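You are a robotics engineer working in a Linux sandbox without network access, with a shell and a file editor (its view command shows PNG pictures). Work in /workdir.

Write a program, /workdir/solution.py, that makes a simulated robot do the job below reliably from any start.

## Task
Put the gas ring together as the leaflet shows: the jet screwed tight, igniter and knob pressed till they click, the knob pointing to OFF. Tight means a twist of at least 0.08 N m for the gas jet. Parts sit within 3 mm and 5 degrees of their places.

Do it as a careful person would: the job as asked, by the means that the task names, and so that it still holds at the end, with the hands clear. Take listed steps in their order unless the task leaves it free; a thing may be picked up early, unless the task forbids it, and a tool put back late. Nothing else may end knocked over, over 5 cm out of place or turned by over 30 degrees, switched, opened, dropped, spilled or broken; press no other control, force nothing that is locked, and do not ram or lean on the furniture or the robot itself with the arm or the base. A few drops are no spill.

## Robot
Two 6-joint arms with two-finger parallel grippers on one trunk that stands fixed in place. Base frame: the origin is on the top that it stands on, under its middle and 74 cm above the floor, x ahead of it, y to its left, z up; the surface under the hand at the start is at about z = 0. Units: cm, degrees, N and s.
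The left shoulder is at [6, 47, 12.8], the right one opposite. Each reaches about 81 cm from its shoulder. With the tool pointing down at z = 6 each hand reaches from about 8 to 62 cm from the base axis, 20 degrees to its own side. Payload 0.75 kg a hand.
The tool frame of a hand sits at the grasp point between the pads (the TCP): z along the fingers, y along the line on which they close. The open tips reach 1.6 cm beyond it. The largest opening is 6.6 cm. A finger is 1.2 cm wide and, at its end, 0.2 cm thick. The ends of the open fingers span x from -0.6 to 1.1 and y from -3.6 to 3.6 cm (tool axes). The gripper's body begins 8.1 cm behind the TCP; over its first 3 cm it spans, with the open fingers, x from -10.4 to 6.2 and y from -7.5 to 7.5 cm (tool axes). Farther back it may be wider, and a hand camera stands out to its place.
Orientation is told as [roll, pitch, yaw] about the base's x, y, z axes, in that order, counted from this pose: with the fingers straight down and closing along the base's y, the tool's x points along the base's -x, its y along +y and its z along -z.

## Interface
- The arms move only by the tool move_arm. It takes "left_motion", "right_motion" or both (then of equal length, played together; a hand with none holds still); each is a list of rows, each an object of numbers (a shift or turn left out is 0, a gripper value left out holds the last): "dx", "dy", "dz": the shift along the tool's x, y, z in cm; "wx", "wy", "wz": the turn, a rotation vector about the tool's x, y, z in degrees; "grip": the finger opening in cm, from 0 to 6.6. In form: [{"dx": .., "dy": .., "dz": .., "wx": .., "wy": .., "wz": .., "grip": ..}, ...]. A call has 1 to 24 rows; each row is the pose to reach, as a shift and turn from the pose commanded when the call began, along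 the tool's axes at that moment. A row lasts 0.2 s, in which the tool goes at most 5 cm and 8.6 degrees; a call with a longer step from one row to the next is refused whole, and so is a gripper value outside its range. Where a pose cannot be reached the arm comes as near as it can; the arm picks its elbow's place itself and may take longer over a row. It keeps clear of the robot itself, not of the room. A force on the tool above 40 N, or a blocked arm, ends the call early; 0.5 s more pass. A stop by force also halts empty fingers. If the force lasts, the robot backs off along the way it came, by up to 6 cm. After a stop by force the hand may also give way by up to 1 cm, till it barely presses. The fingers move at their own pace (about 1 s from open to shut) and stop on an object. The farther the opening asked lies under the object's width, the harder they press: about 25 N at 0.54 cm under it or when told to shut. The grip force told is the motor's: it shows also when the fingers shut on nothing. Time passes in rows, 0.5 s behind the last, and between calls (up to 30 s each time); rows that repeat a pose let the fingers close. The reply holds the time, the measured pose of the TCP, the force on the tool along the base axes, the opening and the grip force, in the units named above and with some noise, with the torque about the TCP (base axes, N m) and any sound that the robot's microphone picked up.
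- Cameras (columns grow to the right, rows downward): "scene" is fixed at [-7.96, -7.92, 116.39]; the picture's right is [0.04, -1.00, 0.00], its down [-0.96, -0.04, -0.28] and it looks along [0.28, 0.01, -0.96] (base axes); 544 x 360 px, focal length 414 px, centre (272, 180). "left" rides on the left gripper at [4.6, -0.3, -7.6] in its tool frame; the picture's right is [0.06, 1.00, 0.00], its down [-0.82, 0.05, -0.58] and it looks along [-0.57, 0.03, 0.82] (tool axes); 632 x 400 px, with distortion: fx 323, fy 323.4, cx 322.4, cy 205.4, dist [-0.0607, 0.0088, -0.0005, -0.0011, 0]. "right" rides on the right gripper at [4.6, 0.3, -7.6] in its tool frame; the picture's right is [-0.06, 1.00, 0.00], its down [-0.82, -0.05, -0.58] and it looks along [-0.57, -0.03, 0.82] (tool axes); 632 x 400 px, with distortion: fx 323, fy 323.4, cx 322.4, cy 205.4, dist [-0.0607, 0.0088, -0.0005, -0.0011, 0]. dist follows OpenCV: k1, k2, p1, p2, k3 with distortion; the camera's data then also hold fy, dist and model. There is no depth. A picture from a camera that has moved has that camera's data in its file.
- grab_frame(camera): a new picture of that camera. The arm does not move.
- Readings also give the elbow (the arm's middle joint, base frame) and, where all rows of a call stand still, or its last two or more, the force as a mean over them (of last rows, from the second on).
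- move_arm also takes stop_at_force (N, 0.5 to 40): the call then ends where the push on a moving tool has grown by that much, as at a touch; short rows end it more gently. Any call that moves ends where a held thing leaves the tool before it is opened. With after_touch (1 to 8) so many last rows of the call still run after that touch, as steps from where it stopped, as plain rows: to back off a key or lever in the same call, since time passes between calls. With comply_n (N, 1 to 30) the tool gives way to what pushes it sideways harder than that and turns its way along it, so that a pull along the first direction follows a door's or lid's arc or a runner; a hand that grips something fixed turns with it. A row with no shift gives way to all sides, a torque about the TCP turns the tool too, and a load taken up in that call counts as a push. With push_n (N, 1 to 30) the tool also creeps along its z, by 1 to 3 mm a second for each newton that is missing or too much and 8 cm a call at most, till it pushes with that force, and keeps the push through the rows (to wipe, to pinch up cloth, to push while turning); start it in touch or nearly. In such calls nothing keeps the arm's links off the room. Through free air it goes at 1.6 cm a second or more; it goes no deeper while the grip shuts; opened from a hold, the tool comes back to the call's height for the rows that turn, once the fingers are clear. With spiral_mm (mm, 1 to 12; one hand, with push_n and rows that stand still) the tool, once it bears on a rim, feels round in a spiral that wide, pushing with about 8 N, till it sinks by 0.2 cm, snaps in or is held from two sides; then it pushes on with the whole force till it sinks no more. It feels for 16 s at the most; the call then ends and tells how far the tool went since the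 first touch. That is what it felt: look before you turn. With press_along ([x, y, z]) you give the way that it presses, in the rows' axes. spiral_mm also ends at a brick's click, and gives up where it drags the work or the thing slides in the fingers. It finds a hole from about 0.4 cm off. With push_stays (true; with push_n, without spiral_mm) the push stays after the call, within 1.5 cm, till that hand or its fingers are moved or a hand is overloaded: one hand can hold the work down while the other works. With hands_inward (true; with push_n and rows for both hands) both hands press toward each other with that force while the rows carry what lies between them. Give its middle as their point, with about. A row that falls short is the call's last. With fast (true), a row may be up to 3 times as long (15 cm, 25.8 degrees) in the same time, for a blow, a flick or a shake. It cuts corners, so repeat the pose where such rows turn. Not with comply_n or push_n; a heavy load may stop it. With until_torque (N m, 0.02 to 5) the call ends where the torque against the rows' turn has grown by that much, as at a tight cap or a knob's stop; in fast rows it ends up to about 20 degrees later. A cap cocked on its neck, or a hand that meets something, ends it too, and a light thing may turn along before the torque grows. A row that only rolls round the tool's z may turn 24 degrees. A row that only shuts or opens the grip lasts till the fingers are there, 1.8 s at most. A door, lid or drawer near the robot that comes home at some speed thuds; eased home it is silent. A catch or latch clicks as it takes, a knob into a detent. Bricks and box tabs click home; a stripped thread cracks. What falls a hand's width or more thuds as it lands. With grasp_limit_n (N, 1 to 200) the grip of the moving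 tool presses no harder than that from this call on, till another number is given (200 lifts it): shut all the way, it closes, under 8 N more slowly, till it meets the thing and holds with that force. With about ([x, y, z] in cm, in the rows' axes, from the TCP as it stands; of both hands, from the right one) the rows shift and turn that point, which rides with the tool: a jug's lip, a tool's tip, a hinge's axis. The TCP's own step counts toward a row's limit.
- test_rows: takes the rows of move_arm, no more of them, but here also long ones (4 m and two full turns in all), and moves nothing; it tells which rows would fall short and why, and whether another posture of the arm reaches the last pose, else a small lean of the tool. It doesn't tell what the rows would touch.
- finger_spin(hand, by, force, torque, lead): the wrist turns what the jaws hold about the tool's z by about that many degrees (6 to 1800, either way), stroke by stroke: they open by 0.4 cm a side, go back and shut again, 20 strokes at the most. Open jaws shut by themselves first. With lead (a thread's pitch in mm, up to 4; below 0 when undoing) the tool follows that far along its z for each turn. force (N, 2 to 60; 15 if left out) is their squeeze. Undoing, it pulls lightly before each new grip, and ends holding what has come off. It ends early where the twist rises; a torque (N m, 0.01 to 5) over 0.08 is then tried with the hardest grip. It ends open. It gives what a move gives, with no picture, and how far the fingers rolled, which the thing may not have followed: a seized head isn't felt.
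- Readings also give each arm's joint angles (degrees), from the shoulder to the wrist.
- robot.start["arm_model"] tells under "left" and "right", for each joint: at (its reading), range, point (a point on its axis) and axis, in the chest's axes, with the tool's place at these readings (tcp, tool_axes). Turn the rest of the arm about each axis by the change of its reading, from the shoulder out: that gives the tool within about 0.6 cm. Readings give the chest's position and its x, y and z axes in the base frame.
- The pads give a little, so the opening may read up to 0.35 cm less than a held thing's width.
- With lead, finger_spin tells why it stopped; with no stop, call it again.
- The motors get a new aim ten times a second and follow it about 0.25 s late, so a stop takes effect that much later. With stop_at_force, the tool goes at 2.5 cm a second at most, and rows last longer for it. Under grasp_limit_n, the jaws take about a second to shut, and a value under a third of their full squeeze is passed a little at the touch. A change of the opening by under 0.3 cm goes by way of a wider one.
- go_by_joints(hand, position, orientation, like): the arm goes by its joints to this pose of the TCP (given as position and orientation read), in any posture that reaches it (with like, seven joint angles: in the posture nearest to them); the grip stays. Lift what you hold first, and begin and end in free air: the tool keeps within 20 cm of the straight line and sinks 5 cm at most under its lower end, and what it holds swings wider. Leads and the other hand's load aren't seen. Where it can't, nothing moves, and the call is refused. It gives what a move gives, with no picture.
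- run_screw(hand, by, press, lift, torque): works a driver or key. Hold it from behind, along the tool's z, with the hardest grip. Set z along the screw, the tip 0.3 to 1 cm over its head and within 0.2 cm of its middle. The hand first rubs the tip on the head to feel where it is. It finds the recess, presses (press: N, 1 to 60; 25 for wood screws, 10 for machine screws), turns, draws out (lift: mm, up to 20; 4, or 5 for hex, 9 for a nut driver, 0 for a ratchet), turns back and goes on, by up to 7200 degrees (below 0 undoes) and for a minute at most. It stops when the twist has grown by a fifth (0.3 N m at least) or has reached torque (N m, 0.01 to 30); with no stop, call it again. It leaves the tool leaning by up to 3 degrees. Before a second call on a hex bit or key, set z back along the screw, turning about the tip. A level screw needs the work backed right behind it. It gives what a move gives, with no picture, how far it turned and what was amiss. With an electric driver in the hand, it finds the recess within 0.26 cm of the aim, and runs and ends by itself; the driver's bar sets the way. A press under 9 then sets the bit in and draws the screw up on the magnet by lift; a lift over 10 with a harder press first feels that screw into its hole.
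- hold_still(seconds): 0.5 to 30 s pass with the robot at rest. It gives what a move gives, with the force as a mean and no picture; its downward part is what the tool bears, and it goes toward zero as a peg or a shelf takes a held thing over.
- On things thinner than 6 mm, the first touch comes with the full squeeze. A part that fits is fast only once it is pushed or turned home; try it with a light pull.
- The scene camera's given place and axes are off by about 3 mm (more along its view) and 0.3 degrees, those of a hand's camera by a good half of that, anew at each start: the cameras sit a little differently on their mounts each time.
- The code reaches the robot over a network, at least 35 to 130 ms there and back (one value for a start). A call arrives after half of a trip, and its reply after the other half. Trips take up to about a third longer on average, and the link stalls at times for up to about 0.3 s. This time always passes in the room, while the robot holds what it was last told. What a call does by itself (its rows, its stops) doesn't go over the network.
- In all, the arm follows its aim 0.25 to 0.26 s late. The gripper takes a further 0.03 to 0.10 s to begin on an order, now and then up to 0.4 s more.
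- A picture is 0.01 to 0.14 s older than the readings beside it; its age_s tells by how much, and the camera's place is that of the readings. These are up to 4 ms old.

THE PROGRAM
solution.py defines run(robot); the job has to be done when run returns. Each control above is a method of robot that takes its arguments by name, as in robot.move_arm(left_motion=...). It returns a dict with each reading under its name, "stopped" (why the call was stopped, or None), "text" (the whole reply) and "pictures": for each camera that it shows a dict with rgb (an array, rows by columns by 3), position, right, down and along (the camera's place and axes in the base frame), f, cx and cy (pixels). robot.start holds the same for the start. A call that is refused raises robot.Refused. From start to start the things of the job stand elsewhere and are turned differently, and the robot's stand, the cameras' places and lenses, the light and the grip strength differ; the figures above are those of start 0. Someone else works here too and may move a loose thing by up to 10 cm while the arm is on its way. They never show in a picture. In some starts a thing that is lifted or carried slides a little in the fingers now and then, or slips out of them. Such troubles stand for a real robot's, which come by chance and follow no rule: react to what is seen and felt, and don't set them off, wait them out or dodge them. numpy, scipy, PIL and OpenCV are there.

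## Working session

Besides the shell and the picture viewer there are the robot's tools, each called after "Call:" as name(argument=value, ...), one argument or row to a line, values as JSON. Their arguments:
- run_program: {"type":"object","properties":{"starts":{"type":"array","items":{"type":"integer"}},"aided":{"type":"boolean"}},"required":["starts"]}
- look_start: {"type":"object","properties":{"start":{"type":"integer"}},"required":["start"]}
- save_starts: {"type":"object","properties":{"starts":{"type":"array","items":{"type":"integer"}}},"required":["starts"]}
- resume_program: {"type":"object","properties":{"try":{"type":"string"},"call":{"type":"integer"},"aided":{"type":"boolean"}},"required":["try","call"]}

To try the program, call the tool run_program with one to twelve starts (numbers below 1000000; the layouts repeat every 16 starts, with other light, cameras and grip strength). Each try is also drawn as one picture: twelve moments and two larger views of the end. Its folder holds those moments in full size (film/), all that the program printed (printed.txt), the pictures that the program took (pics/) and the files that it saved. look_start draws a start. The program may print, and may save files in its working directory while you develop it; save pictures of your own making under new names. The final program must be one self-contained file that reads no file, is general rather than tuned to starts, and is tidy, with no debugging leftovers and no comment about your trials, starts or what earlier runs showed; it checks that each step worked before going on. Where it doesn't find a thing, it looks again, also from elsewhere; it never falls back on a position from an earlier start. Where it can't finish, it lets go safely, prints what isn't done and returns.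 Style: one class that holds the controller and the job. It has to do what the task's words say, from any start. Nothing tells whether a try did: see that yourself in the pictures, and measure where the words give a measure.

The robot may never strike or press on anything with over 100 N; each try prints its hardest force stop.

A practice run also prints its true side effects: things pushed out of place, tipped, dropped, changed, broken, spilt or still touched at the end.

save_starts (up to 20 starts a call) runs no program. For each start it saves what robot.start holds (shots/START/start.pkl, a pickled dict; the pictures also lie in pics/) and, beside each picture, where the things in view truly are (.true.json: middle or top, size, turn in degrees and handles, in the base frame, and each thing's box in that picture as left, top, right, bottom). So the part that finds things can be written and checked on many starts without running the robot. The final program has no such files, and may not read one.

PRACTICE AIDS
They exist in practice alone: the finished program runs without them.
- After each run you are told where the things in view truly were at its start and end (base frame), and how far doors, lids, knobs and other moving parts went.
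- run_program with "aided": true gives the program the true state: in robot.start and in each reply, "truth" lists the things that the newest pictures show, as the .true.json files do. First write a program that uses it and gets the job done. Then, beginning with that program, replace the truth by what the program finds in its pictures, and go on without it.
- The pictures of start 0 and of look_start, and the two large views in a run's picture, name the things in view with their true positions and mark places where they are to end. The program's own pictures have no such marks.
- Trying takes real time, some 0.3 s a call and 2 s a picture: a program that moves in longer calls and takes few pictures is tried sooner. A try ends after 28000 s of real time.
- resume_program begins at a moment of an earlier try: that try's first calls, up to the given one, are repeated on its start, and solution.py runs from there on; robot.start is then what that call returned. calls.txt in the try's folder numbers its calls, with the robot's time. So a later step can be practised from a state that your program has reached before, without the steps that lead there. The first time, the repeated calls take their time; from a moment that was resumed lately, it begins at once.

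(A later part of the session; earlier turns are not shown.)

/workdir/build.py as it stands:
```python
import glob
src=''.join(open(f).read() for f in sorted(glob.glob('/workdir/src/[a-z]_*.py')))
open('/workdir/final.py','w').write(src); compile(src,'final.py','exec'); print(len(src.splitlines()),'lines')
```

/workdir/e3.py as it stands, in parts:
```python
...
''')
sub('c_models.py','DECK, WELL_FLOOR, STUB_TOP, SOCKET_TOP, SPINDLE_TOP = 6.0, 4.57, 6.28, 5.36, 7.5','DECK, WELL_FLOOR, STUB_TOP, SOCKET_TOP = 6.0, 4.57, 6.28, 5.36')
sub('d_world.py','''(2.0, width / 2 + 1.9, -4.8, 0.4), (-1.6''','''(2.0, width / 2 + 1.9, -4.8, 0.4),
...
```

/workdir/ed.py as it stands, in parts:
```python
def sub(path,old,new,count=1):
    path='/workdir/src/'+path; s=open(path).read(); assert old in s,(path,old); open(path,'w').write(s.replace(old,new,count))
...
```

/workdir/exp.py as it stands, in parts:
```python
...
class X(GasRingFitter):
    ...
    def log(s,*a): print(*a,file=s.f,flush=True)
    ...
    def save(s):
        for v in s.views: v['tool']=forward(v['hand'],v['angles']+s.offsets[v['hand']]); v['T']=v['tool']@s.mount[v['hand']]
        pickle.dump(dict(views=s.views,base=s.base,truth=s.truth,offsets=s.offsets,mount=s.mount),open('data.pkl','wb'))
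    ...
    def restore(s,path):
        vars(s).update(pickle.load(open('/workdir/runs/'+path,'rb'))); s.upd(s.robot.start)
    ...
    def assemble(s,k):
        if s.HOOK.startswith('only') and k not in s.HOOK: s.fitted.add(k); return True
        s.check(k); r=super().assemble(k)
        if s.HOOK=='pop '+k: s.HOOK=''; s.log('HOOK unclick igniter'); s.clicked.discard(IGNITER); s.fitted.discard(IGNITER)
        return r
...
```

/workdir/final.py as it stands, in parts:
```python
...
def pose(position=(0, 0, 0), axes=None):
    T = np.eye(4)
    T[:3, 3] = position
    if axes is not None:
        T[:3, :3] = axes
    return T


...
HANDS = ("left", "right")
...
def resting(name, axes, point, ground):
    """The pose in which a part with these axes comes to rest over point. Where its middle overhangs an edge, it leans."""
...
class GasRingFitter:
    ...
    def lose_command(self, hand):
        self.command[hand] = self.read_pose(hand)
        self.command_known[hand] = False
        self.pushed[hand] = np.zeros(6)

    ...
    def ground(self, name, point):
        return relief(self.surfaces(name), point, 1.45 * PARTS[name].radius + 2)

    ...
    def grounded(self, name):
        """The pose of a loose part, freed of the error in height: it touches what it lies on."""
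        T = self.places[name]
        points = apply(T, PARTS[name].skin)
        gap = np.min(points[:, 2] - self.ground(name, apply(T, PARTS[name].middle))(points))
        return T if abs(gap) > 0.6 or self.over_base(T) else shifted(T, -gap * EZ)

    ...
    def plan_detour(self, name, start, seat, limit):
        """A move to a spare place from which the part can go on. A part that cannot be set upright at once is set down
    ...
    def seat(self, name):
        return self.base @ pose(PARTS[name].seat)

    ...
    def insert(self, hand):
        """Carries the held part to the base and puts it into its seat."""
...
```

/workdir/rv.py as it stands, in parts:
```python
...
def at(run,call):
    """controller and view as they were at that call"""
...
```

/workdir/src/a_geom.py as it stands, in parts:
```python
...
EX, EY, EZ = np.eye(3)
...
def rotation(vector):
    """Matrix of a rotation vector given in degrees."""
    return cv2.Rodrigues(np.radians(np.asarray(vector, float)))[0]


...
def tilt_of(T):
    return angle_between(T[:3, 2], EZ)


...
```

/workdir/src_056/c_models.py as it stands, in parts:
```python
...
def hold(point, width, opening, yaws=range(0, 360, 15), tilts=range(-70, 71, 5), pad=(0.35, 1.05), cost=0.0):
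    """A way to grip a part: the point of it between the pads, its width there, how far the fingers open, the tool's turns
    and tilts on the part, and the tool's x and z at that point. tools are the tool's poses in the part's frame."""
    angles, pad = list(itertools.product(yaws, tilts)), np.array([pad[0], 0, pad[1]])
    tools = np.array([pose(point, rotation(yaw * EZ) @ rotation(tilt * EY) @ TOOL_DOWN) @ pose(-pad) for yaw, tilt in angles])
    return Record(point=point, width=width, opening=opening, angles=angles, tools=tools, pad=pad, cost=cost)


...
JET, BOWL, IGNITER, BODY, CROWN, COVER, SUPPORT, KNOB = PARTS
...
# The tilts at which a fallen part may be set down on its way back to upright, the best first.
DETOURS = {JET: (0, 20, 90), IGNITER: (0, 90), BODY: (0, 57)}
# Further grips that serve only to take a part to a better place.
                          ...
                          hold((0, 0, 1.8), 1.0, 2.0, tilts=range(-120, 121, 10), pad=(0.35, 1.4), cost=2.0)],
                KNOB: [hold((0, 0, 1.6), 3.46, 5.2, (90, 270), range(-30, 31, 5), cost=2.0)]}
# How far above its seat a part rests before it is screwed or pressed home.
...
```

View /workdir/runs/057_start333/film.png

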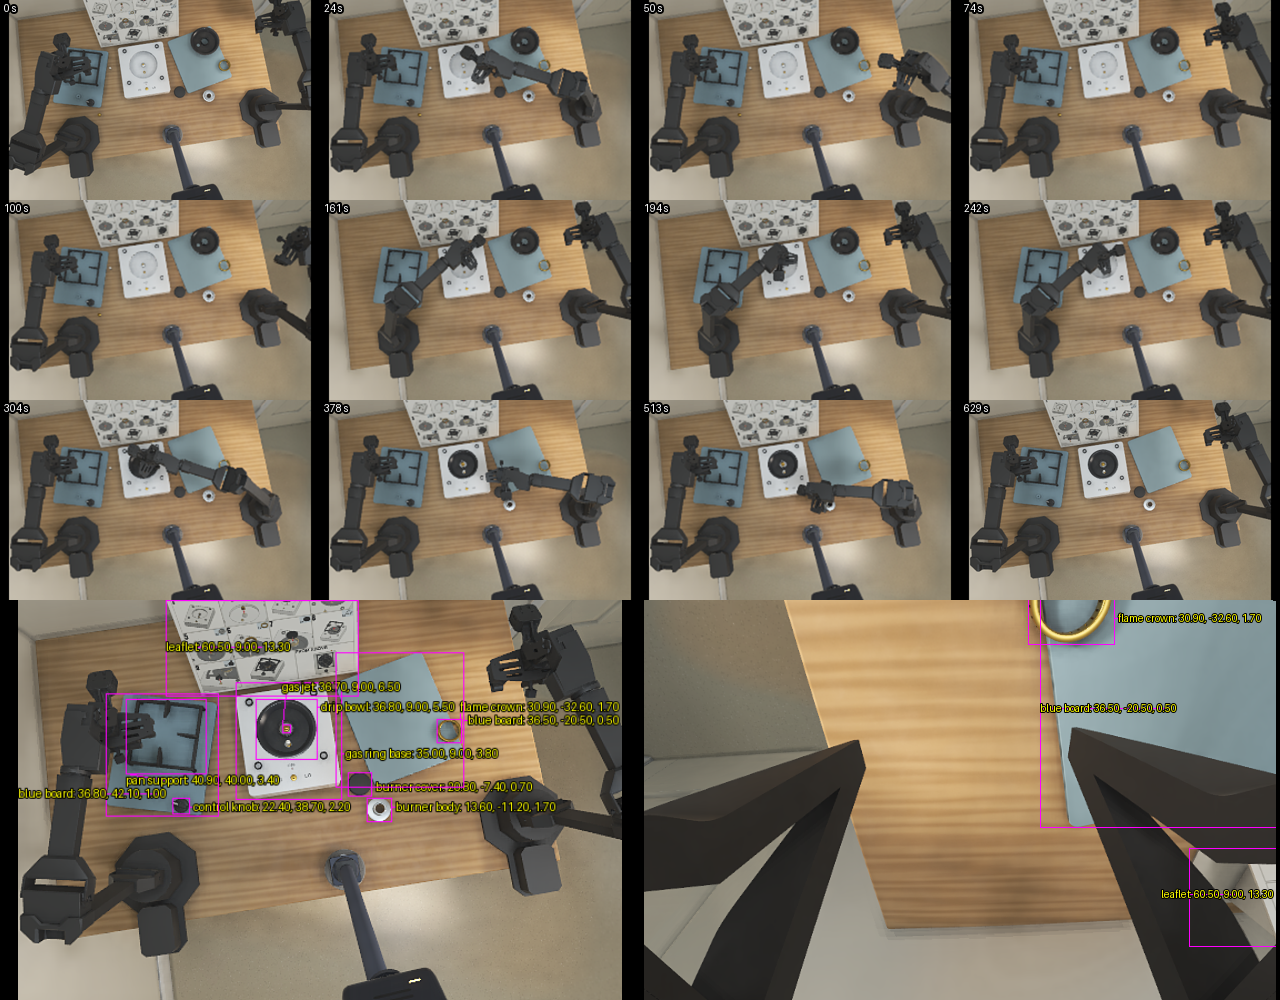

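```bash
cd /workdir && cat src/d_world.py src/b_kin.py; cat t78.py
```

```text
# ---------------------------------------------------------------- room and clearance

ROOMY = 1.5


def distance_to(solid, points):
    """Distance of points from a solid; below zero inside."""
    if solid.faces is not None:
        return (points @ solid.faces[0].T - solid.faces[1]).max(1)
    local = points - solid.at
    p = np.c_[np.hypot(local[:, 0], local[:, 1]), local[:, 2]][:, None] - solid.profile
    side = np.roll(solid.profile, -1, 0) - solid.profile
    along = np.clip(np.sum(p * side, 2) / np.sum(side * side, 1), 0, 1)
    distance = np.linalg.norm(p - along[..., None] * side, axis=2).min(1)
    crossed = ((p[..., 1] > 0) != (p[..., 1] > side[:, 1])) & (p[..., 0] < p[..., 1] * side[:, 0] / (side[:, 1] + 1e-12))
    return np.where(crossed.sum(1) % 2, -distance, distance)


def clearance(spheres, obstacles):
    """Least gap (ROOMY at most) between spheres (x, y, z, radius) and obstacles (solids, pose)."""
    least, reach = ROOMY, spheres[:, 3:] + ROOMY
    for solids, T in obstacles:
        local = (spheres[:, :3] - T[:3, 3]) @ T[:3, :3]
        low, high = np.array([s.low for s in solids]), np.array([s.high for s in solids])
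        near = np.flatnonzero(np.all((local + reach > low.min(0)) & (local - reach < high.max(0)), 1))
        if len(near):
            touches = np.all(((local + reach)[near, None] > low) & ((local - reach)[near, None] < high), 2)
            for number in np.flatnonzero(touches.any(0)):
                some = near[touches[:, number]]
                least = min(least, (distance_to(solids[number], local[some]) - spheres[some, 3]).min())
    return least


def moved(T, spheres):
    return np.c_[apply(T, spheres[:, :3]), spheres[:, 3]]


HAND_BODY = np.array([(x, y, -9.8, 2.7) for x in (-1.7, 1.7) for y in (-6, -3, 0, 3, 6)]
                     + [(5.3, y, -8.3, 2.0) for y in (-0.6, 0.6)] + [(-9, y, -12.2, 3.6) for y in (-1, 1)]
                     + [(-5, 0, -12.5, 2.8), (0, 0, -14, 4.0), (0, 0, -19.5, 4.3)])
FINGER = np.array([(x0 + (x1 - x0) * u, y0 + (y1 - y0) * v, z, radius)
                   for z, x0, x1, y0, y1, radius in ((1.55, -0.15, 0.85, 0.05, 0.15, 0.05), (1.0, -0.35, 0.95, 0.05, 0.4, 0.05),
                                                     (0.3, -0.6, 1.1, 0.1, 0.7, 0.05), (-0.6, -0.9, 1.25, 0.2, 1.1, 0.1),
                                                     (-1.7, -1.3, 1.45, 0.3, 1.6, 0.2), (-2.9, -1.7, 1.7, 0.5, 2.1, 0.3),
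                                                     (-4.2, -2.2, 2.3, 0.7, 2.5, 0.5), (-5.6, -2.6, 2.7, 1.0, 2.3, 0.9))
                   for u in (0, 0.5, 1) for v in (0, 1)])


def finger_spheres(width):
    one = FINGER + (0, width / 2, 0, 0)
    return np.vstack([one, one * (1, -1, 1, 1)])


def arm_spheres(hand, q, carried):
    """Spheres that fill the arm and its hand; carried are further ones that ride on the tool."""
    upper, fore, _, _, tool = arm_frames(hand, q)
    links = [(*apply(upper, (x, 0, z)), 4.6) for x, z in ((0, 12), (0, 18), (0, 24), (0, 29.5), (6, 30))]
    links += [(*apply(fore, (0, 0, z)), 4.3) for z in (6, 12, 18, 24)]
    return np.vstack([links, moved(tool, np.vstack([HAND_BODY, carried]))])


def blank(view, mask, spheres):
    """Clears the mask where the picture shows these spheres."""
    spheres = moved(inverse(view.T), spheres)
    for pixel, (x, y, depth, radius) in zip(to_pixels(view, spheres[:, :3]), spheres):
        if depth > radius:
            size = view.lens[0, 0] * (radius + 0.5) * np.linalg.norm((x, y, depth)) / depth ** 2
            cv2.circle(mask, tuple(map(int, pixel)), int(size), 0, -1)


def joint_strain(q):
    """How awkward a posture is: 0 for an easy one, infinite for one that the arm cannot hold."""
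    if q is None:
        return np.inf
    room = np.minimum(q - JOINT_LOW, JOINT_HIGH - q)
    if room.min() < 3 or q[2] < 26 or q[4] < 14 or abs(q[3]) > 110:
        return np.inf
    return float(np.sum(ramp(12 - room, 0, 9) ** 2) + 2 * ramp(50 - q[2], 0, 24) ** 2 + ramp(40 - q[4], 0, 26) ** 2
                 + 0.3 * (q[3] / 60) ** 2 + 0.15 * (q[5] / 120) ** 2)


TABLE = [block("wood", upright(rectangle(-60, 140, -140, 140), -30, 0))]
BOARD_TOP = 1.0
BOARD_HALF = np.array([15.0, 12.5])
BOARD = [prism("blue", rectangle(-BOARD_HALF[0], BOARD_HALF[0], -BOARD_HALF[1], BOARD_HALF[1]), 0, BOARD_TOP)]
HOLDER = [lathe("blue", [(0.35, BOARD_TOP), (1.05, BOARD_TOP), (1.05, 2.0), (0.35, 2.0)], (-9.3, 0))]
# In the base's frame: the leaflet that stands behind it, and the gas inlet on its back.
BEHIND = [block("paper", [(x, y, z) for x, z in ((14.55, 0), (33.85, 0), (24.2, 26.5)) for y in (-25, 25)]),
          block("brass", upright(rectangle(10.5, 12.8, -8.3, -6.1), 1.9, 4.1))]
WALL = [block("wall", upright(rectangle(-100, 150, 0, 40), 0, 120))]
MAST = [lathe("robot", [(0, 0), (6, 0), (6, 12), (5, 16), (5, 70), (0, 70)])]
PEDESTALS = [lathe("robot", [(0, 0), (10.5, 0), (10.5, 7), (6.5, 12), (5.5, 17), (0, 17)], shoulder(hand)[:2]) for hand in HANDS]
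KEEP_OUT = [lathe("robot", [(0, -2), (11.5, -2), (11.5, 9.4), (0, 9.4)], shoulder(hand)[:2]) for hand in HANDS]


def own_room(hand, postures, width):
    """How far the hand keeps from the space round the pedestals into which the robot will not move it."""
    half = np.array([(0.3, width / 2, 1.2, 0.1), (2.0, width / 2 + 1.9, -4.8, 0.4),
                     (-1.6, width / 2 + 1.6, -4.6, 0.7), (-0.4, 1.5, -12.8, 5.1)])
    both = np.vstack([half, half * (1, -1, 1, 1)])
    return clearance(np.vstack([moved(forward(hand, q), both) for q in postures]), [(KEEP_OUT, np.eye(4))])


# ---------------------------------------------------------------- the arms

HANDS = ("left", "right")
SIDE = {"left": 1.0, "right": -1.0}
OTHER = {"left": "right", "right": "left"}
HOVER, CRUISE = 4.0, 7.5
WIDE = 6.6
PARKED, LOOKOUT = (35, 41, 22), (27, 10, 30)
# The hand's turn and lean, and the camera's distance, for the pictures of the base that calibrate an arm.
CALIBRATION_VIEWS = ((0, 10, 26), (-50, 0, 22), (-100, 15, 24), (45, 20, 22), (-25, -10, 27), (-80, -15, 23), (75, 20, 21),
                     (-50, -30, 25), (-115, -20, 22), (-15, -35, 22), (110, 25, 22), (-75, 25, 28), (20, 0, 30))
UPPER_ARM, FOREARM, HAND_LENGTH = np.array([6.0, 0.0, 30.0]), 30.0, 19.97
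JOINT_LOW = np.array([-175.0, -104, 2, -175, -105, -175])
JOINT_HIGH = np.array([175.0, 70, 178, 175, 126, 175])


def shoulder(hand):
    return np.array([6.0, 47.0 * SIDE[hand], 12.8])


def arm_frames(hand, q):
    """Frames of the upper arm, the forearm, the rolled forearm, the wrist and the tool at the six joint angles q."""
    s = -SIDE[hand]
    upper = pose(shoulder(hand)) @ turned(EZ, s * q[0]) @ turned(EY, q[1])
    fore = upper @ pose(UPPER_ARM) @ turned(EY, q[2])
    rolled = fore @ pose(FOREARM * EZ) @ turned(EZ, s * q[3])
    wrist = rolled @ turned(EY, q[4])
    return upper, fore, rolled, wrist, wrist @ turned(EZ, s * q[5]) @ pose(HAND_LENGTH * EZ)


def forward(hand, q):
    return arm_frames(hand, q)[-1]


def joints_for(hand, T):
    """Joint angles (elbow up, wrist not flipped) for a tool pose, or None beyond the arm's length."""
    s = -SIDE[hand]
    w = T[:3, 3] - HAND_LENGTH * T[:3, 2] - shoulder(hand)
    upper, span = np.linalg.norm(UPPER_ARM), np.linalg.norm(w)
    if not 2 < span < upper + FOREARM - 0.05:
        return None
    crank = np.degrees(np.arctan2(UPPER_ARM[0], UPPER_ARM[2]))
    at_shoulder = np.degrees(np.arccos((span ** 2 + upper ** 2 - FOREARM ** 2) / (2 * span * upper)))
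    bend = np.degrees(np.arccos((span ** 2 - upper ** 2 - FOREARM ** 2) / (2 * upper * FOREARM)))
    q1, q2, q3 = heading(w), heading([w[2], np.hypot(w[0], w[1])]) - at_shoulder - crank, bend + crank
    M = (rotation(q1 * EZ) @ rotation((q2 + q3) * EY)).T @ T[:3, :3]
    q5 = np.degrees(np.arccos(np.clip(M[2, 2], -1, 1)))
    return np.array([s * q1, q2, q3, s * heading(M[:2, 2]), q5, s * heading([-M[2, 0], M[2, 1]])])


def friction_band(hand, q, laden):
    """Middle and half width of the band in which each joint rests beside its command (degrees):
    gravity pulls it off, the more with a heavy part in the hand, and friction grows with that load."""
    upper, fore, rolled, wrist, tool = arm_frames(hand, q)
    outward, hang = np.cross(upper[:3, 1], EZ), np.cross(EZ, tool[:3, 2] - 0.25 * tool[:3, 0])
    elbow = 0.55 * fore[:3, 2] @ outward + 0.25 * tool[:3, 2] @ outward
    sag = np.array([0, 0.9 * np.sin(np.radians(q[1] + 11.3)) + 0.8 * elbow + 0.3 * laden, elbow + 0.7 * laden,
                    -0.55 * SIDE[hand] * hang @ rolled[:3, 2], 0.55 * hang @ wrist[:3, 1], 0])
    return sag, np.array([0.18, 0.25, 0.2, 0.18, 0.17, 0.2]) + 0.5 * np.abs(sag)


def jacobian(hand, q, point=(0, 0, 0)):
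    """The step (cm, degrees) of a point of the tool for one degree of each joint."""
    T = forward(hand, q) @ pose(point)
    return np.array([difference(forward(hand, q + d) @ pose(point), T) for d in 0.01 * np.eye(6)]).T / 0.01
# planner coverage after a part was moved by 3..10 cm
from dev import *
from t17 import Fake
from ds import tpose,tbase,tboard
L=pickle.load(open('layouts.pkl','rb')); half=int(sys.argv[1]); rng=np.random.default_rng(half+int(sys.argv[3]) if len(sys.argv)>3 else half)
def world(n):
    t=L[n]; s=GasRingFitter(Fake(0)); s.base=tbase(t); s.boards=[tboard(t['blue board']),tboard(t['blue boardL'])]; s.wall=s.base[1,3]+63.7
    for k in PARTS:
        if k in t:
            tilt=t[k]['tilt']; tilt=0 if tilt<35 else tilt
            ax=rotation((t[k]['yaw']+90)*EZ)@rotation(tilt*EY)
            s.places[k]=resting(k,ax,np.array(t[k]['centre']),s.ground(k,np.array(t[k]['centre'])))
    return s
if __name__=='__main__':
  fails=[]; tot=0
  for rep in range(int(sys.argv[2])):
    for n in range(half,16,2):
        s=world(n)
        for k in PARTS:
            if k in s.places:
                T0=s.places[k]
                for _ in range(60):
                    p=apply(T0,PARTS[k].middle)+rng.uniform(3,10)*rotation(rng.uniform(0,360)*EZ)[0]
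                    ax=rotation(rng.uniform(-40,40)*EZ)@(T0[:3,:3] if tilt_of(T0)>35 else rotation(heading(T0[:2,0])*EZ))
                    g=s.ground(k,p); T=resting(k,ax,p,g)
                    if abs(tilt_of(T)-tilt_of(pose(axes=ax)))>2 or apply(T,PARTS[k].skin)[:,2].min()>1.2 or p[0]<5 or p[1]>s.wall-3-PARTS[k].radius or p[1]<s.base[1,3]-60: continue
                    if clearance(moved(T,PARTS[k].spheres),s.parts(k)+s.furniture())>0.4: break
                else: T=T0
                s.places[k]=T; t0=time.time(); seat=s.seat(k)
                plan=s.plan_move(k,T,[seat],limit=8.5,first=True); how='direct'
                if not plan: plan=s.plan_move(k,T,[seat],limit=22,first=True); how='awkward'
                if not plan: plan=s.plan_detour(k,T,seat,14); how='detour'
                tot+=1
                if not plan or how!='direct': print(n,k,T[:3,3].round(1),'T%.0f'%tilt_of(T),how if plan else 'NONE','%.1f'%plan.cost if plan else '','%.0fs'%(time.time()-t0),flush=True)
                if not plan: fails.append((n,k,T)); pickle.dump(fails,open(f'/tmp/fails{half}.pkl','wb'))
            s.places[k]=s.seat(k); s.fitted.append(k)
  print('total',tot,'fails',len(fails))
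```

```bash
cd /workdir && grep -n "" runs/057_start334/log.txt | sed -n '/approach gas jet/,/TROUBLE in set_down/p' | head -62 | cut -c1-150
```

```text
14:approach gas jet left tilt -20 cost 2.9 pad [0.35 1.05] goal [36.91 -5.45 5.62] T0 real=293
15:  down q0.74  miss [-0.00 0.13 -0.13 0.37 0.00 0.09] #86 F[1.00 -1.50 -1.30] w3.38
16:  load q0.75 s0.93 [0.13 0.00 -0.11 0.17 -0.07 -0.06]  #89 F[-0.30 -0.10 -2.10] w1.61
17:  load q0.78 s0.95 [-0.01 0.00 0.05 -0.00 -0.42 -0.00]  #91 F[-3.20 4.70 -1.80] w1.61
18:     base [0.07 -0.00 0.07 0.06 0.02 0.09]
19:      SEEN [-0.11 -0.06 2.90] y-0.5 t0.6 
20:  load q0.73 s0.92 [-0.00 0.00 -0.01 0.05 0.50 -0.02]  #97 F[4.30 -5.10 -0.40] w1.61
21:     base [0.01 -0.01 0.05 0.06 -0.07 0.05]
22:      SEEN [0.02 -0.02 1.38] y0.0 t0.5 
23:  lined up [0.02 0.09 0.95 0.44 0.57 0.01] #105 F[-0.90 1.70 -0.50] w1.60
24:  lowered 0.34 [0.06 0.01 0.34 -0.35 -0.34 -0.02] #106 F[1.10 -1.90 2.90] w1.60 
25:    #107 t=225.3 ['the left tool went since the first touch: [0.14, -0.38, -0.64]', 'stopped in row 2 (left hand): it sank and bears again, or is h
26:  SPIRAL [0.20 -0.41 -0.69 -1.16 -0.55 -0.31] #107 F[-0.50 1.10 0.10] w1.54 
27:  load q0.55 s0.77 [-0.05 0.00 0.24 -0.00 0.19 0.00]  #108 F[-0.50 1.10 0.10] w1.54
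28:     base [0.02 0.01 0.08 0.15 -0.03 -0.05]
29:      SEEN [0.33 -0.52 -0.21] y-0.3 t1.7 
30:  press_home False #108 F[-0.50 1.10 0.10] w1.54
31:  RELAX False () [0.05 -0.08 0.06 -0.27 -0.13 -0.01] F [-0.60 0.60 -0.80] -> #110 F[-0.80 2.10 -2.30] w1.54
32:  load q0.71 s0.93 [0.40 -0.00 -0.68 0.02 1.57 0.01]  #111 F[-0.80 2.10 -2.30] w1.54
33:     base [0.00 0.01 0.04 0.07 -0.07 0.06]
34:      SEEN [-0.05 0.17 1.22] y-0.3 t0.9 
35:  load q0.76 s0.96 [0.03 -0.00 -0.06 -0.05 0.04 0.02]  #118 F[1.50 -1.60 -0.80] w1.54
36:     base [0.02 0.01 0.06 0.07 -0.03 -0.02]
37:      SEEN [-0.05 0.01 1.30] y-0.1 t0.3 
38:  lined up [0.01 -0.05 0.87 0.43 0.08 -0.24] #126 F[-2.90 4.60 -1.50] w1.54
39:  lowered 0.39 [0.13 -0.22 0.39 -0.29 -0.28 0.01] #127 F[2.40 -4.20 4.10] w1.54 
40:    #128 t=248.5 ['the left tool went since the first touch: [0.11, -0.24, -0.58]', 'stopped in row 2 (left hand): it sank and bears again, or is h
41:  SPIRAL [0.15 -0.23 -0.59 -1.72 -1.05 0.10] #128 F[0.10 0.60 2.80] w1.52 
42:  load q0.39 s0.46 [-0.26 -0.01 -0.14 0.02 17.08 -0.00]  #129 F[0.10 0.60 2.80] w1.52
43:     base [-0.01 0.00 0.03 0.06 -0.11 0.01]
44:      SEEN [0.40 -0.62 0.42] y1.1 t14.7 
45:  press_home False #129 F[0.10 0.60 2.80] w1.52
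46:  RELAX False () [0.03 -0.08 0.08 -0.27 -0.13 -0.01] F [-0.60 0.30 -2.30] -> #131 F[-1.30 3.50 -1.70] w1.52
47:  load q0.81 s0.91 [-0.06 0.00 0.10 -0.25 15.97 0.27]  #132 F[-1.30 3.50 -1.70] w1.52
48:     base [0.02 0.03 0.04 0.07 -0.02 -0.02]
49:      SEEN [0.35 -0.57 1.28] y4.2 t31.6 
50:!! TROUBLE in try_part #135 the rows must be a list of 1 to 24 entries
51:!! TROUBLE in set_down #136 the gas jet cannot be set down as it is held
62:approach gas jet right tilt -35 cost 4.4 pad [0.35 1.05] goal [36.90 -5.54 5.62] T0 real=465
63:  down q0.44  miss [-0.04 0.03 0.09 0.03 0.04 0.12] #161 F[-2.40 -5.40 0.40] w3.38
64:  load q0.38 s0.45 [-0.15 0.00 0.06 0.23 19.49 -0.20]  #164 F[1.40 0.80 -1.60] w1.62
65:!! TROUBLE in try_part #164 the gas jet cannot be set down as it is held
66:  load q0.45 s0.52 [0.02 0.00 -0.01 0.01 2.59 0.02]  #168 F[0.10 4.10 -1.00] w1.62
67:  lowered 1.01 [-0.02 -0.09 1.02 -0.10 -0.76 0.14] #171 F[-1.90 -0.20 10.60] w1.62 
68:  released gas jet [0.06 -0.10 3.37 -0.43 -0.47 -0.22] y-0.01
69:     base [-0.06 -0.03 -0.02 -0.14 0.09 -0.04]
70:INSPECT gas jet #178 q0.84 SEEN [-12.24 -4.77 0.82] y-15.0 t0.9  False
71:located gas jet #178 [24.49 -10.04 6.44] 
72:approach gas jet right tilt 0 cost 0.2 pad [0.   1.05] goal [36.85 -5.56 5.62] T0 real=504
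73:  down q0.74  miss [-0.08 0.05 -0.16 -0.05 -0.10 -0.16] #187 F[1.60 2.60 0.40] w3.37
74:  load q0.77 s0.92 [0.00 -0.00 -0.04 -0.01 0.18 -0.00]  #190 F[-0.30 0.90 -1.40] w1.62
75:  load q0.70 s0.83 [0.00 -0.00 -0.00 0.02 0.09 -0.00]  #192 F[-3.20 -3.50 -1.20] w1.62
76:     base [0.06 0.04 0.02 0.00 0.05 0.01]
77:      SEEN [0.12 -0.13 3.15] y-15.2 t0.1 
78:  load q0.72 s0.91 [-0.01 0.00 0.01 -0.09 -0.09 0.00]  #195 F[0.00 -0.10 0.80] w1.62
79:     base [0.01 -0.03 0.07 -0.18 0.00 -0.08]
80:      SEEN [0.03 0.05 1.29] y-14.8 t0.1 
81:  lined up [0.02 0.04 1.08 -0.00 0.03 -0.02] #198 F[-0.40 -1.50 5.70] w1.62
82:  lowered 0.50 [0.11 0.21 0.50 0.53 -0.43 0.18] #199 F[0.10 0.70 12.20] w1.62 
83:    #200 t=368.6 ['the right tool went since the first touch: [-0.04, 1.11, -0.33]']
84:  RELAX False () [-0.00 0.00 0.00 -0.00 -0.00 0.10] F [1.80 5.40 9.60] -> #201 F[1.70 0.80 0.20] w1.57
85:  SPIRAL [-0.07 1.15 -0.32 -0.32 0.42 1.21] #201 F[1.70 0.80 0.20] w1.57 
```

```bash
cd /workdir && python - <<'E'
from ed import sub
sub('c_models.py','BODY: (0, 57)}','BODY: (0, 57, 78)}')
sub('c_models.py','''                KNOB: [hold((0, 0, 1.6), 3.46''','''                BODY: [hold((0, 0, 0.9), 3.2, 4.8, tilts=(*range(-140, -114, 5), *range(115, 141, 5)))],
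                KNOB: [hold((0, 0, 1.6), 3.46''')
E
cat > t103.py <<'E'
from rv import *
s,v=at('057_start333',274); T=s.places[BODY]; print(T[:3,3],tilt_of(T)); s.places[BODY]=s.grounded(BODY); seat=s.seat(BODY)
def show(p,t): print(p and (p.hand,p.tilt,round(p.cost,1),p.goal[:3,3].round(1),round(tilt_of(p.goal))),'%.0fs'%(time.time()-t),flush=True)
t=time.time(); show(s.plan_detour(BODY,s.places[BODY],seat,13),t)
for xy in ((25,-30),(45,-20),(15,10)):
    s.places[BODY]=resting(BODY,rotation(180*EY),np.array([*xy,2.]),s.ground(BODY,np.array([*xy,2.])))
    t=time.time(); show(s.plan_detour(BODY,s.places[BODY],seat,16),t)
E
timeout 150 python t103.py
```

```text
[ 14.34 -11.39   2.98] 178.51244438269393
('right', -135, np.float64(6.1), array([18.2, 21.1,  2.5]), 78) 29s
('right', -130, np.float64(5.6), array([18.2, 21.1,  2.5]), 78) 26s
('right', -135, np.float64(6.1), array([18.2, 21.1,  2.5]), 78) 27s
('left', -140, np.float64(4.0), array([14.8, 15. ,  2.5]), 78) 29s
```

```bash
cd /workdir && python build.py && cp final.py final_058.py && echo '{}' > hooks.json && cat > solution.py <<'E'
import sys; sys.path.insert(0,'/workdir')
from exp import *
def run(robot):
    s=X(robot); s.LIMIT=330; s.TROUBLES=4
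    try:
        s.restore('057_start333/state_247.pkl')
        for h in HANDS: s.lose_command(h)
        s.places[BODY]=pose((14.3,-11.4,3.38),rotation(180*EY)); s.handled.add(BODY); s.busy='right'
        s.log('RESULT',s.assemble(BODY))
    except Exception: s.log(traceback.format_exc())
    finally: s.save()
E
sed -n 272,276p runs/057_start333/calls.txt
```

```text
2226 lines
272 387.7 s grab_frame
273 390.5 s move_arm
274 390.5 s grab_frame
275 406.1 s move_arm
276 406.2 s grab_frame
```

Call:
resume_program(
  try="057_start333",
  call=274,
)

```text
start 333: the program ran to its end; ended at 508 s after 66 calls; force stops 0; side effects: none; picture: runs/058_start333/film.png
truly, at the start (base frame, cm): gas ring base middle [35.0, 9.0, 3.8], turned -90.0 degrees; drip bowl middle [45.2, -24.7, 1.9], turned -160.0 degrees; burner body middle [16.4, -21.5, 1.7], turned -100.0 degrees; flame crown middle [30.9, -32.6, 1.7], turned 114.0 degrees; burner cover middle [20.8, -7.4, 0.7], turned 176.0 degrees; pan support middle [40.9, 40.0, 3.4], turned -105.0 degrees; gas jet middle [15.6, 35.2, 0.9], turned 129.0 degrees; igniter middle [38.5, 26.2, 1.7], turned 139.0 degrees; control knob middle [22.4, 38.7, 2.2], turned -28.0 degrees; blue board middle [36.8, 42.1, 1.0], turned -105.0 degrees; blue board middle [36.5, -20.5, 0.5], turned -78.0 degrees; leaflet middle [60.5, 9.0, 13.3], turned -90.0 degrees
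truly, at the end (base frame, cm): gas ring base middle [35.0, 9.0, 3.8], turned -90.0 degrees; drip bowl middle [36.8, 9.0, 5.5], turned -92.0 degrees; burner body middle [36.8, 9.0, 6.3], turned 16.0 degrees; flame crown middle [30.9, -32.6, 1.7], turned 114.0 degrees; burner cover middle [20.8, -7.4, 0.7], turned 176.0 degrees; pan support middle [40.9, 40.0, 3.4], turned -105.0 degrees; gas jet middle [36.7, 9.0, 6.5], turned 93.0 degrees; igniter middle [33.0, 9.0, 6.4], turned 140.0 degrees; control knob middle [22.4, 38.7, 2.2], turned -28.0 degrees; leaflet middle [60.5, 9.0, 13.3], turned -90.0 degrees; blue board middle [36.5, -20.5, 0.5], turned -78.0 degrees; blue board middle [36.8, 42.1, 1.0], turned -105.0 degrees
```

```bash
cd /workdir && cp final_058.py solution.py && d=$(ls -d runs/058_* | tail -1) && echo $d && grep -v "  base " $d/log.txt | cut -c1-160 | head -60
```

```text
runs/058_start333
CHECKPOINT 247 burner body t=390 real=0
located burner body #252 [14.61 -11.31 3.31] 
approach burner body left tilt -140 cost 6.0 pad [0.35 1.05] goal [14.85 15.00 2.47] T78 real=39
  down q0.79  miss [0.02 0.00 -0.05 -0.13 0.43 0.31] #260 F[-0.20 0.60 0.40] w4.85
  load q0.81 s0.94 [-0.07 0.00 -0.02 -0.11 0.09 -0.09]  #263 F[-1.00 -1.50 -2.90] w3.09
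  load q0.73 s0.88 [-0.01 0.01 0.02 0.12 -0.25 0.10]  #266 F[-0.70 0.00 0.10] w3.09
  lowered 0.43 [-0.08 -0.01 0.42 0.15 -0.44 -0.56] #270 F[-2.10 2.10 11.00] w3.09 
  released burner body [0.02 0.27 3.41 0.68 -0.20 0.08] y0.25
located burner body #278 [15.73 14.03 1.21] 
approach burner body left tilt 30 cost 2.1 pad [0.35 1.05] goal [38.00 8.85 4.57] T0 real=115
  down q0.59  miss [0.03 0.04 -0.07 0.08 -0.49 0.05] #286 F[0.50 -2.60 -1.20] w6.56
  load q0.75 s0.94 [0.06 0.00 -0.06 0.05 -0.58 0.03]  #289 F[-0.70 -0.10 -2.10] w5.87
  load q0.73 s0.84 [0.02 -0.00 -0.04 0.16 -0.53 0.10]  #292 F[0.80 -0.30 0.50] w5.87
      SEEN [0.09 0.01 3.95] y-135.0 t0.8 
  load q0.75 s0.88 [-0.00 -0.00 0.01 0.24 0.74 0.15]  #295 F[-0.10 0.10 0.60] w5.87
      SEEN [0.10 -0.02 2.05] y-135.1 t1.0 
  lined up [-0.03 0.02 2.03 -0.86 0.41 -0.02] #302 F[-2.20 1.00 -0.80] w5.87
  lowered -0.01 [-0.03 0.07 -0.01 0.19 0.08 0.05] #308 F[-0.20 1.60 7.90] w5.87 
  load q0.73 s0.87 [0.00 -0.00 -0.00 0.43 0.06 0.26]  #309 F[-0.20 1.60 7.90] w5.87
      SEEN [0.03 -0.02 0.07] y-135.2 t0.6 
  press_home True #309 F[-0.20 1.60 7.90] w5.87
  released burner body [-0.01 -0.02 3.30 0.10 0.00 -0.08] y0.01
INSPECT burner body #313 q0.71 SEEN [0.02 0.00 -0.02] y-135.1 t0.4  True
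RESULT True
```

```bash
cd /workdir && cmp solution.py final.py && python -c "import solution" && awk 'length>140' solution.py | wc -l && rm -rf src_058 && cp -r src src_058
```

```text
0
```

Call:
run_program(
  starts=[1024,1025,1026,1027,1028,1029],
)

```text
start 1024: the program ran to its end; ended at 712 s after 505 calls; force stops 0; side effects: none; picture: runs/059_start1024/film.png
truly, at the start (base frame, cm): gas ring base middle [35.0, -6.0, 3.8], turned -90.0 degrees; drip bowl middle [45.4, -42.7, 1.9], turned -170.0 degrees; burner body middle [17.5, -25.4, 1.7], turned -57.0 degrees; flame crown middle [22.4, -43.5, 1.7], turned -23.0 degrees; burner cover middle [25.0, -54.6, 0.9], turned -160.0 degrees; pan support middle [41.1, 32.6, 2.9], turned 155.0 degrees; control knob middle [15.4, 32.8, 1.2], turned 121.0 degrees; blue board middle [34.4, 25.1, 1.0], turned -95.0 degrees; blue board middle [33.6, -38.7, 0.5], turned -84.0 degrees; leaflet middle [61.6, -3.4, 13.3], turned -92.0 degrees
truly, at the end (base frame, cm): gas ring base middle [35.0, -6.0, 3.8], turned -90.0 degrees; drip bowl middle [36.7, -5.9, 5.5], turned -89.0 degrees; burner cover middle [36.8, -5.9, 8.8], turned -55.0 degrees; pan support middle [36.6, -5.9, 8.4], turned 90.0 degrees; control knob middle [24.2, -6.0, 7.4], turned -90.0 degrees; blue board middle [33.5, -38.6, 0.5], turned -84.0 degrees; blue board middle [34.4, 25.1, 1.0], turned -95.0 degrees
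The gas ring is put together.

start 1025: the program ran to its end; ended at 659 s after 463 calls; force stops 0; side effects: none; picture: runs/059_start1025/film.png
truly, at the start (base frame, cm): gas ring base middle [30.0, -6.0, 3.8], turned -90.0 degrees; drip bowl middle [38.6, -44.0, 1.9], turned -91.0 degrees; burner body middle [13.1, -23.7, 2.7], turned 81.0 degrees; flame crown middle [30.2, -57.3, 0.7], turned 99.0 degrees; burner cover middle [9.8, -12.6, 0.7], turned -115.0 degrees; pan support middle [35.8, 24.3, 3.4], turned -103.0 degrees; gas jet middle [15.5, 16.0, 0.9], turned -64.0 degrees; control knob middle [18.3, 40.8, 1.8], turned 49.0 degrees; blue board middle [31.7, 26.2, 1.0], turned -103.0 degrees; leaflet middle [56.8, -3.6, 13.3], turned -89.0 degrees; blue board middle [28.4, -33.5, 0.5], turned -84.0 degrees
truly, at the end (base frame, cm): gas ring base middle [30.0, -6.0, 3.8], turned -90.0 degrees; drip bowl middle [31.6, -6.0, 5.5], turned -90.0 degrees; burner body middle [31.7, -6.0, 6.3], turned 52.0 degrees; flame crown middle [31.7, -6.0, 8.1], turned 144.0 degrees; burner cover middle [31.7, -6.0, 8.8], turned -84.0 degrees; pan support middle [31.7, -6.0, 8.4], turned -90.0 degrees; igniter middle [28.0, -6.0, 6.4], turned -27.0 degrees; control knob middle [19.2, -6.0, 7.4], turned -90.0 degrees; blue board middle [28.4, -33.4, 0.5], turned -84.0 degrees; blue board middle [31.7, 26.2, 1.0], turned -103.0 degrees; leaflet middle [56.8, -3.6, 13.3], turned -89.0 degrees
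The gas ring is put together.

start 1026: the program ran to its end; ended at 622 s after 444 calls; force stops 0; side effects: none; picture: runs/059_start1026/film.png
truly, at the start (base frame, cm): gas ring base middle [35.0, 4.0, 3.8], turned -90.0 degrees; drip bowl middle [48.7, -36.3, 1.9], turned 149.0 degrees; burner body middle [28.7, -31.5, 2.7], turned -65.0 degrees; flame crown middle [19.1, -21.1, 1.3], turned 148.0 degrees; burner cover middle [22.0, -40.8, 0.7], turned -102.0 degrees; pan support middle [34.4, 39.1, 3.4], turned 126.0 degrees; gas jet middle [15.7, 24.0, 0.9], turned -134.0 degrees; igniter middle [30.8, 19.3, 1.7], turned -6.0 degrees; control knob middle [17.4, 13.1, 1.2], turned 66.0 degrees; blue board middle [37.1, -28.2, 0.5], turned -72.0 degrees; leaflet middle [60.5, 4.0, 13.3], turned -90.0 degrees; blue board middle [33.9, 34.4, 1.0], turned -106.0 degrees
truly, at the end (base frame, cm): gas ring base middle [35.0, 4.0, 3.8], turned -90.0 degrees; drip bowl middle [36.8, 4.1, 5.5], turned -89.0 degrees; burner body middle [36.7, 4.0, 6.3], turned -34.0 degrees; flame crown middle [36.7, 4.1, 8.1], turned 57.0 degrees; burner cover middle [36.7, 4.0, 8.8], turned 124.0 degrees; pan support middle [36.8, 3.9, 8.4], turned 90.0 degrees; igniter middle [33.0, 4.0, 6.4], turned 40.0 degrees; control knob middle [24.2, 4.0, 7.4], turned -90.0 degrees; blue board middle [33.9, 34.4, 1.0], turned -106.0 degrees; blue board middle [37.1, -28.2, 0.5], turned -72.0 degrees
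The gas ring is put together.

start 1027: the program ran to its end; ended at 748 s after 513 calls; force stops 0; side effects: none; picture: runs/059_start1027/film.png
truly, at the start (base frame, cm): gas ring base middle [35.0, -1.5, 3.8], turned -92.0 degrees; drip bowl middle [36.2, -46.3, 1.9], turned -69.0 degrees; burner body middle [19.6, -31.7, 2.7], turned 152.0 degrees; flame crown middle [13.6, -11.1, 0.7], turned 133.0 degrees; burner cover middle [21.6, -46.4, 1.7], turned 101.0 degrees; pan support middle [37.1, 28.9, 3.4], turned -95.0 degrees; gas jet middle [29.0, 46.2, 0.9], turned -150.0 degrees; igniter middle [45.4, 13.6, 0.5], turned -12.0 degrees; control knob middle [20.9, 14.8, 1.2], turned -98.0 degrees; blue board middle [34.2, -34.8, 0.5], turned -82.0 degrees; leaflet middle [60.5, -1.0, 13.3], turned -90.0 degrees; blue board middle [32.7, 30.2, 1.0], turned -95.0 degrees
truly, at the end (base frame, cm): gas ring base middle [35.0, -1.5, 3.8], turned -92.0 degrees; drip bowl middle [36.6, -1.5, 5.5], turned -92.0 degrees; burner body middle [36.6, -1.6, 6.3], turned 150.0 degrees; flame crown middle [36.6, -1.6, 8.1], turned 131.0 degrees; burner cover middle [36.6, -1.6, 8.8], turned -8.0 degrees; pan support middle [36.7, -1.6, 8.4], turned -92.0 degrees; igniter middle [33.0, -1.5, 6.4], turned 32.0 degrees; control knob middle [24.2, -1.2, 7.4], turned -93.0 degrees; blue board middle [34.2, -34.8, 0.5], turned -82.0 degrees; blue board middle [32.7, 30.2, 1.0], turned -95.0 degrees
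The gas ring is put together.

start 1028: the program ran to its end; ended at 857 s after 622 calls; force stops 0; side effects: none; picture: runs/059_start1028/film.png
truly, at the start (base frame, cm): gas ring base middle [35.0, -6.0, 3.8], turned -90.0 degrees; drip bowl middle [49.2, -40.5, 1.9], turned -78.0 degrees; burner body middle [15.2, -12.4, 1.7], turned 177.0 degrees; flame crown middle [18.5, -24.0, 1.2], turned 72.0 degrees; burner cover middle [16.2, -34.9, 0.7], turned 121.0 degrees; pan support middle [44.3, 29.9, 2.9], turned 90.0 degrees; gas jet middle [17.4, 20.0, 0.9], turned 100.0 degrees; control knob middle [39.2, 15.3, 2.2], turned 59.0 degrees; blue board middle [35.9, -35.4, 0.5], turned -77.0 degrees; leaflet middle [61.3, -6.1, 13.3], turned -90.0 degrees; blue board middle [36.3, 27.2, 1.0], turned -100.0 degrees
truly, at the end (base frame, cm): gas ring base middle [35.0, -6.0, 3.8], turned -90.0 degrees; drip bowl middle [36.6, -6.0, 5.5], turned -89.0 degrees; flame crown middle [36.6, -6.0, 8.1], turned 12.0 degrees; burner cover middle [36.6, -6.1, 8.8], turned 121.0 degrees; pan support middle [36.7, -6.0, 8.4], turned 90.0 degrees; igniter middle [33.0, -6.0, 6.4], turned -134.0 degrees; control knob middle [24.2, -6.0, 7.4], turned -90.0 degrees; blue board middle [35.9, -35.4, 0.5], turned -77.0 degrees; blue board middle [36.3, 27.2, 1.0], turned -100.0 degrees
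The gas ring is put together.

start 1029: the program ran to its end; ended at 938 s after 700 calls; force stops 0; side effects: none; picture: runs/059_start1029/film.png
truly, at the start (base frame, cm): gas ring base middle [34.3, 4.7, 3.8], turned -91.0 degrees; drip bowl middle [35.3, -45.7, 1.6], turned -69.0 degrees; burner body middle [49.4, -28.5, 2.7], turned -111.0 degrees; flame crown middle [20.6, -31.9, 1.3], turned -132.0 degrees; burner cover middle [20.1, -24.3, 1.7], turned -1.0 degrees; pan support middle [34.4, 33.8, 3.4], turned 71.0 degrees; gas jet middle [33.5, 53.9, 0.9], turned 71.0 degrees; control knob middle [46.2, 46.1, 2.2], turned 75.0 degrees; leaflet middle [60.7, 4.4, 13.3], turned -88.0 degrees; blue board middle [37.3, -28.9, 0.5], turned -66.0 degrees; blue board middle [38.5, 36.9, 1.0], turned -114.0 degrees
truly, at the end (base frame, cm): gas ring base middle [34.3, 4.7, 3.8], turned -90.0 degrees; drip bowl middle [35.9, 4.7, 5.5], turned -89.0 degrees; burner body middle [35.9, 4.7, 6.3], turned -81.0 degrees; flame crown middle [36.0, 4.7, 8.1], turned 62.0 degrees; burner cover middle [36.0, 4.7, 8.8], turned 73.0 degrees; pan support middle [36.0, 4.6, 8.4], turned -1.0 degrees; igniter middle [32.3, 4.7, 6.4], turned -53.0 degrees; control knob middle [23.5, 4.8, 7.4], turned -91.0 degrees; blue board middle [38.5, 36.9, 1.0], turned -114.0 degrees; blue board middle [37.3, -28.9, 0.5], turned -66.0 degrees
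The gas ring is put together.
```

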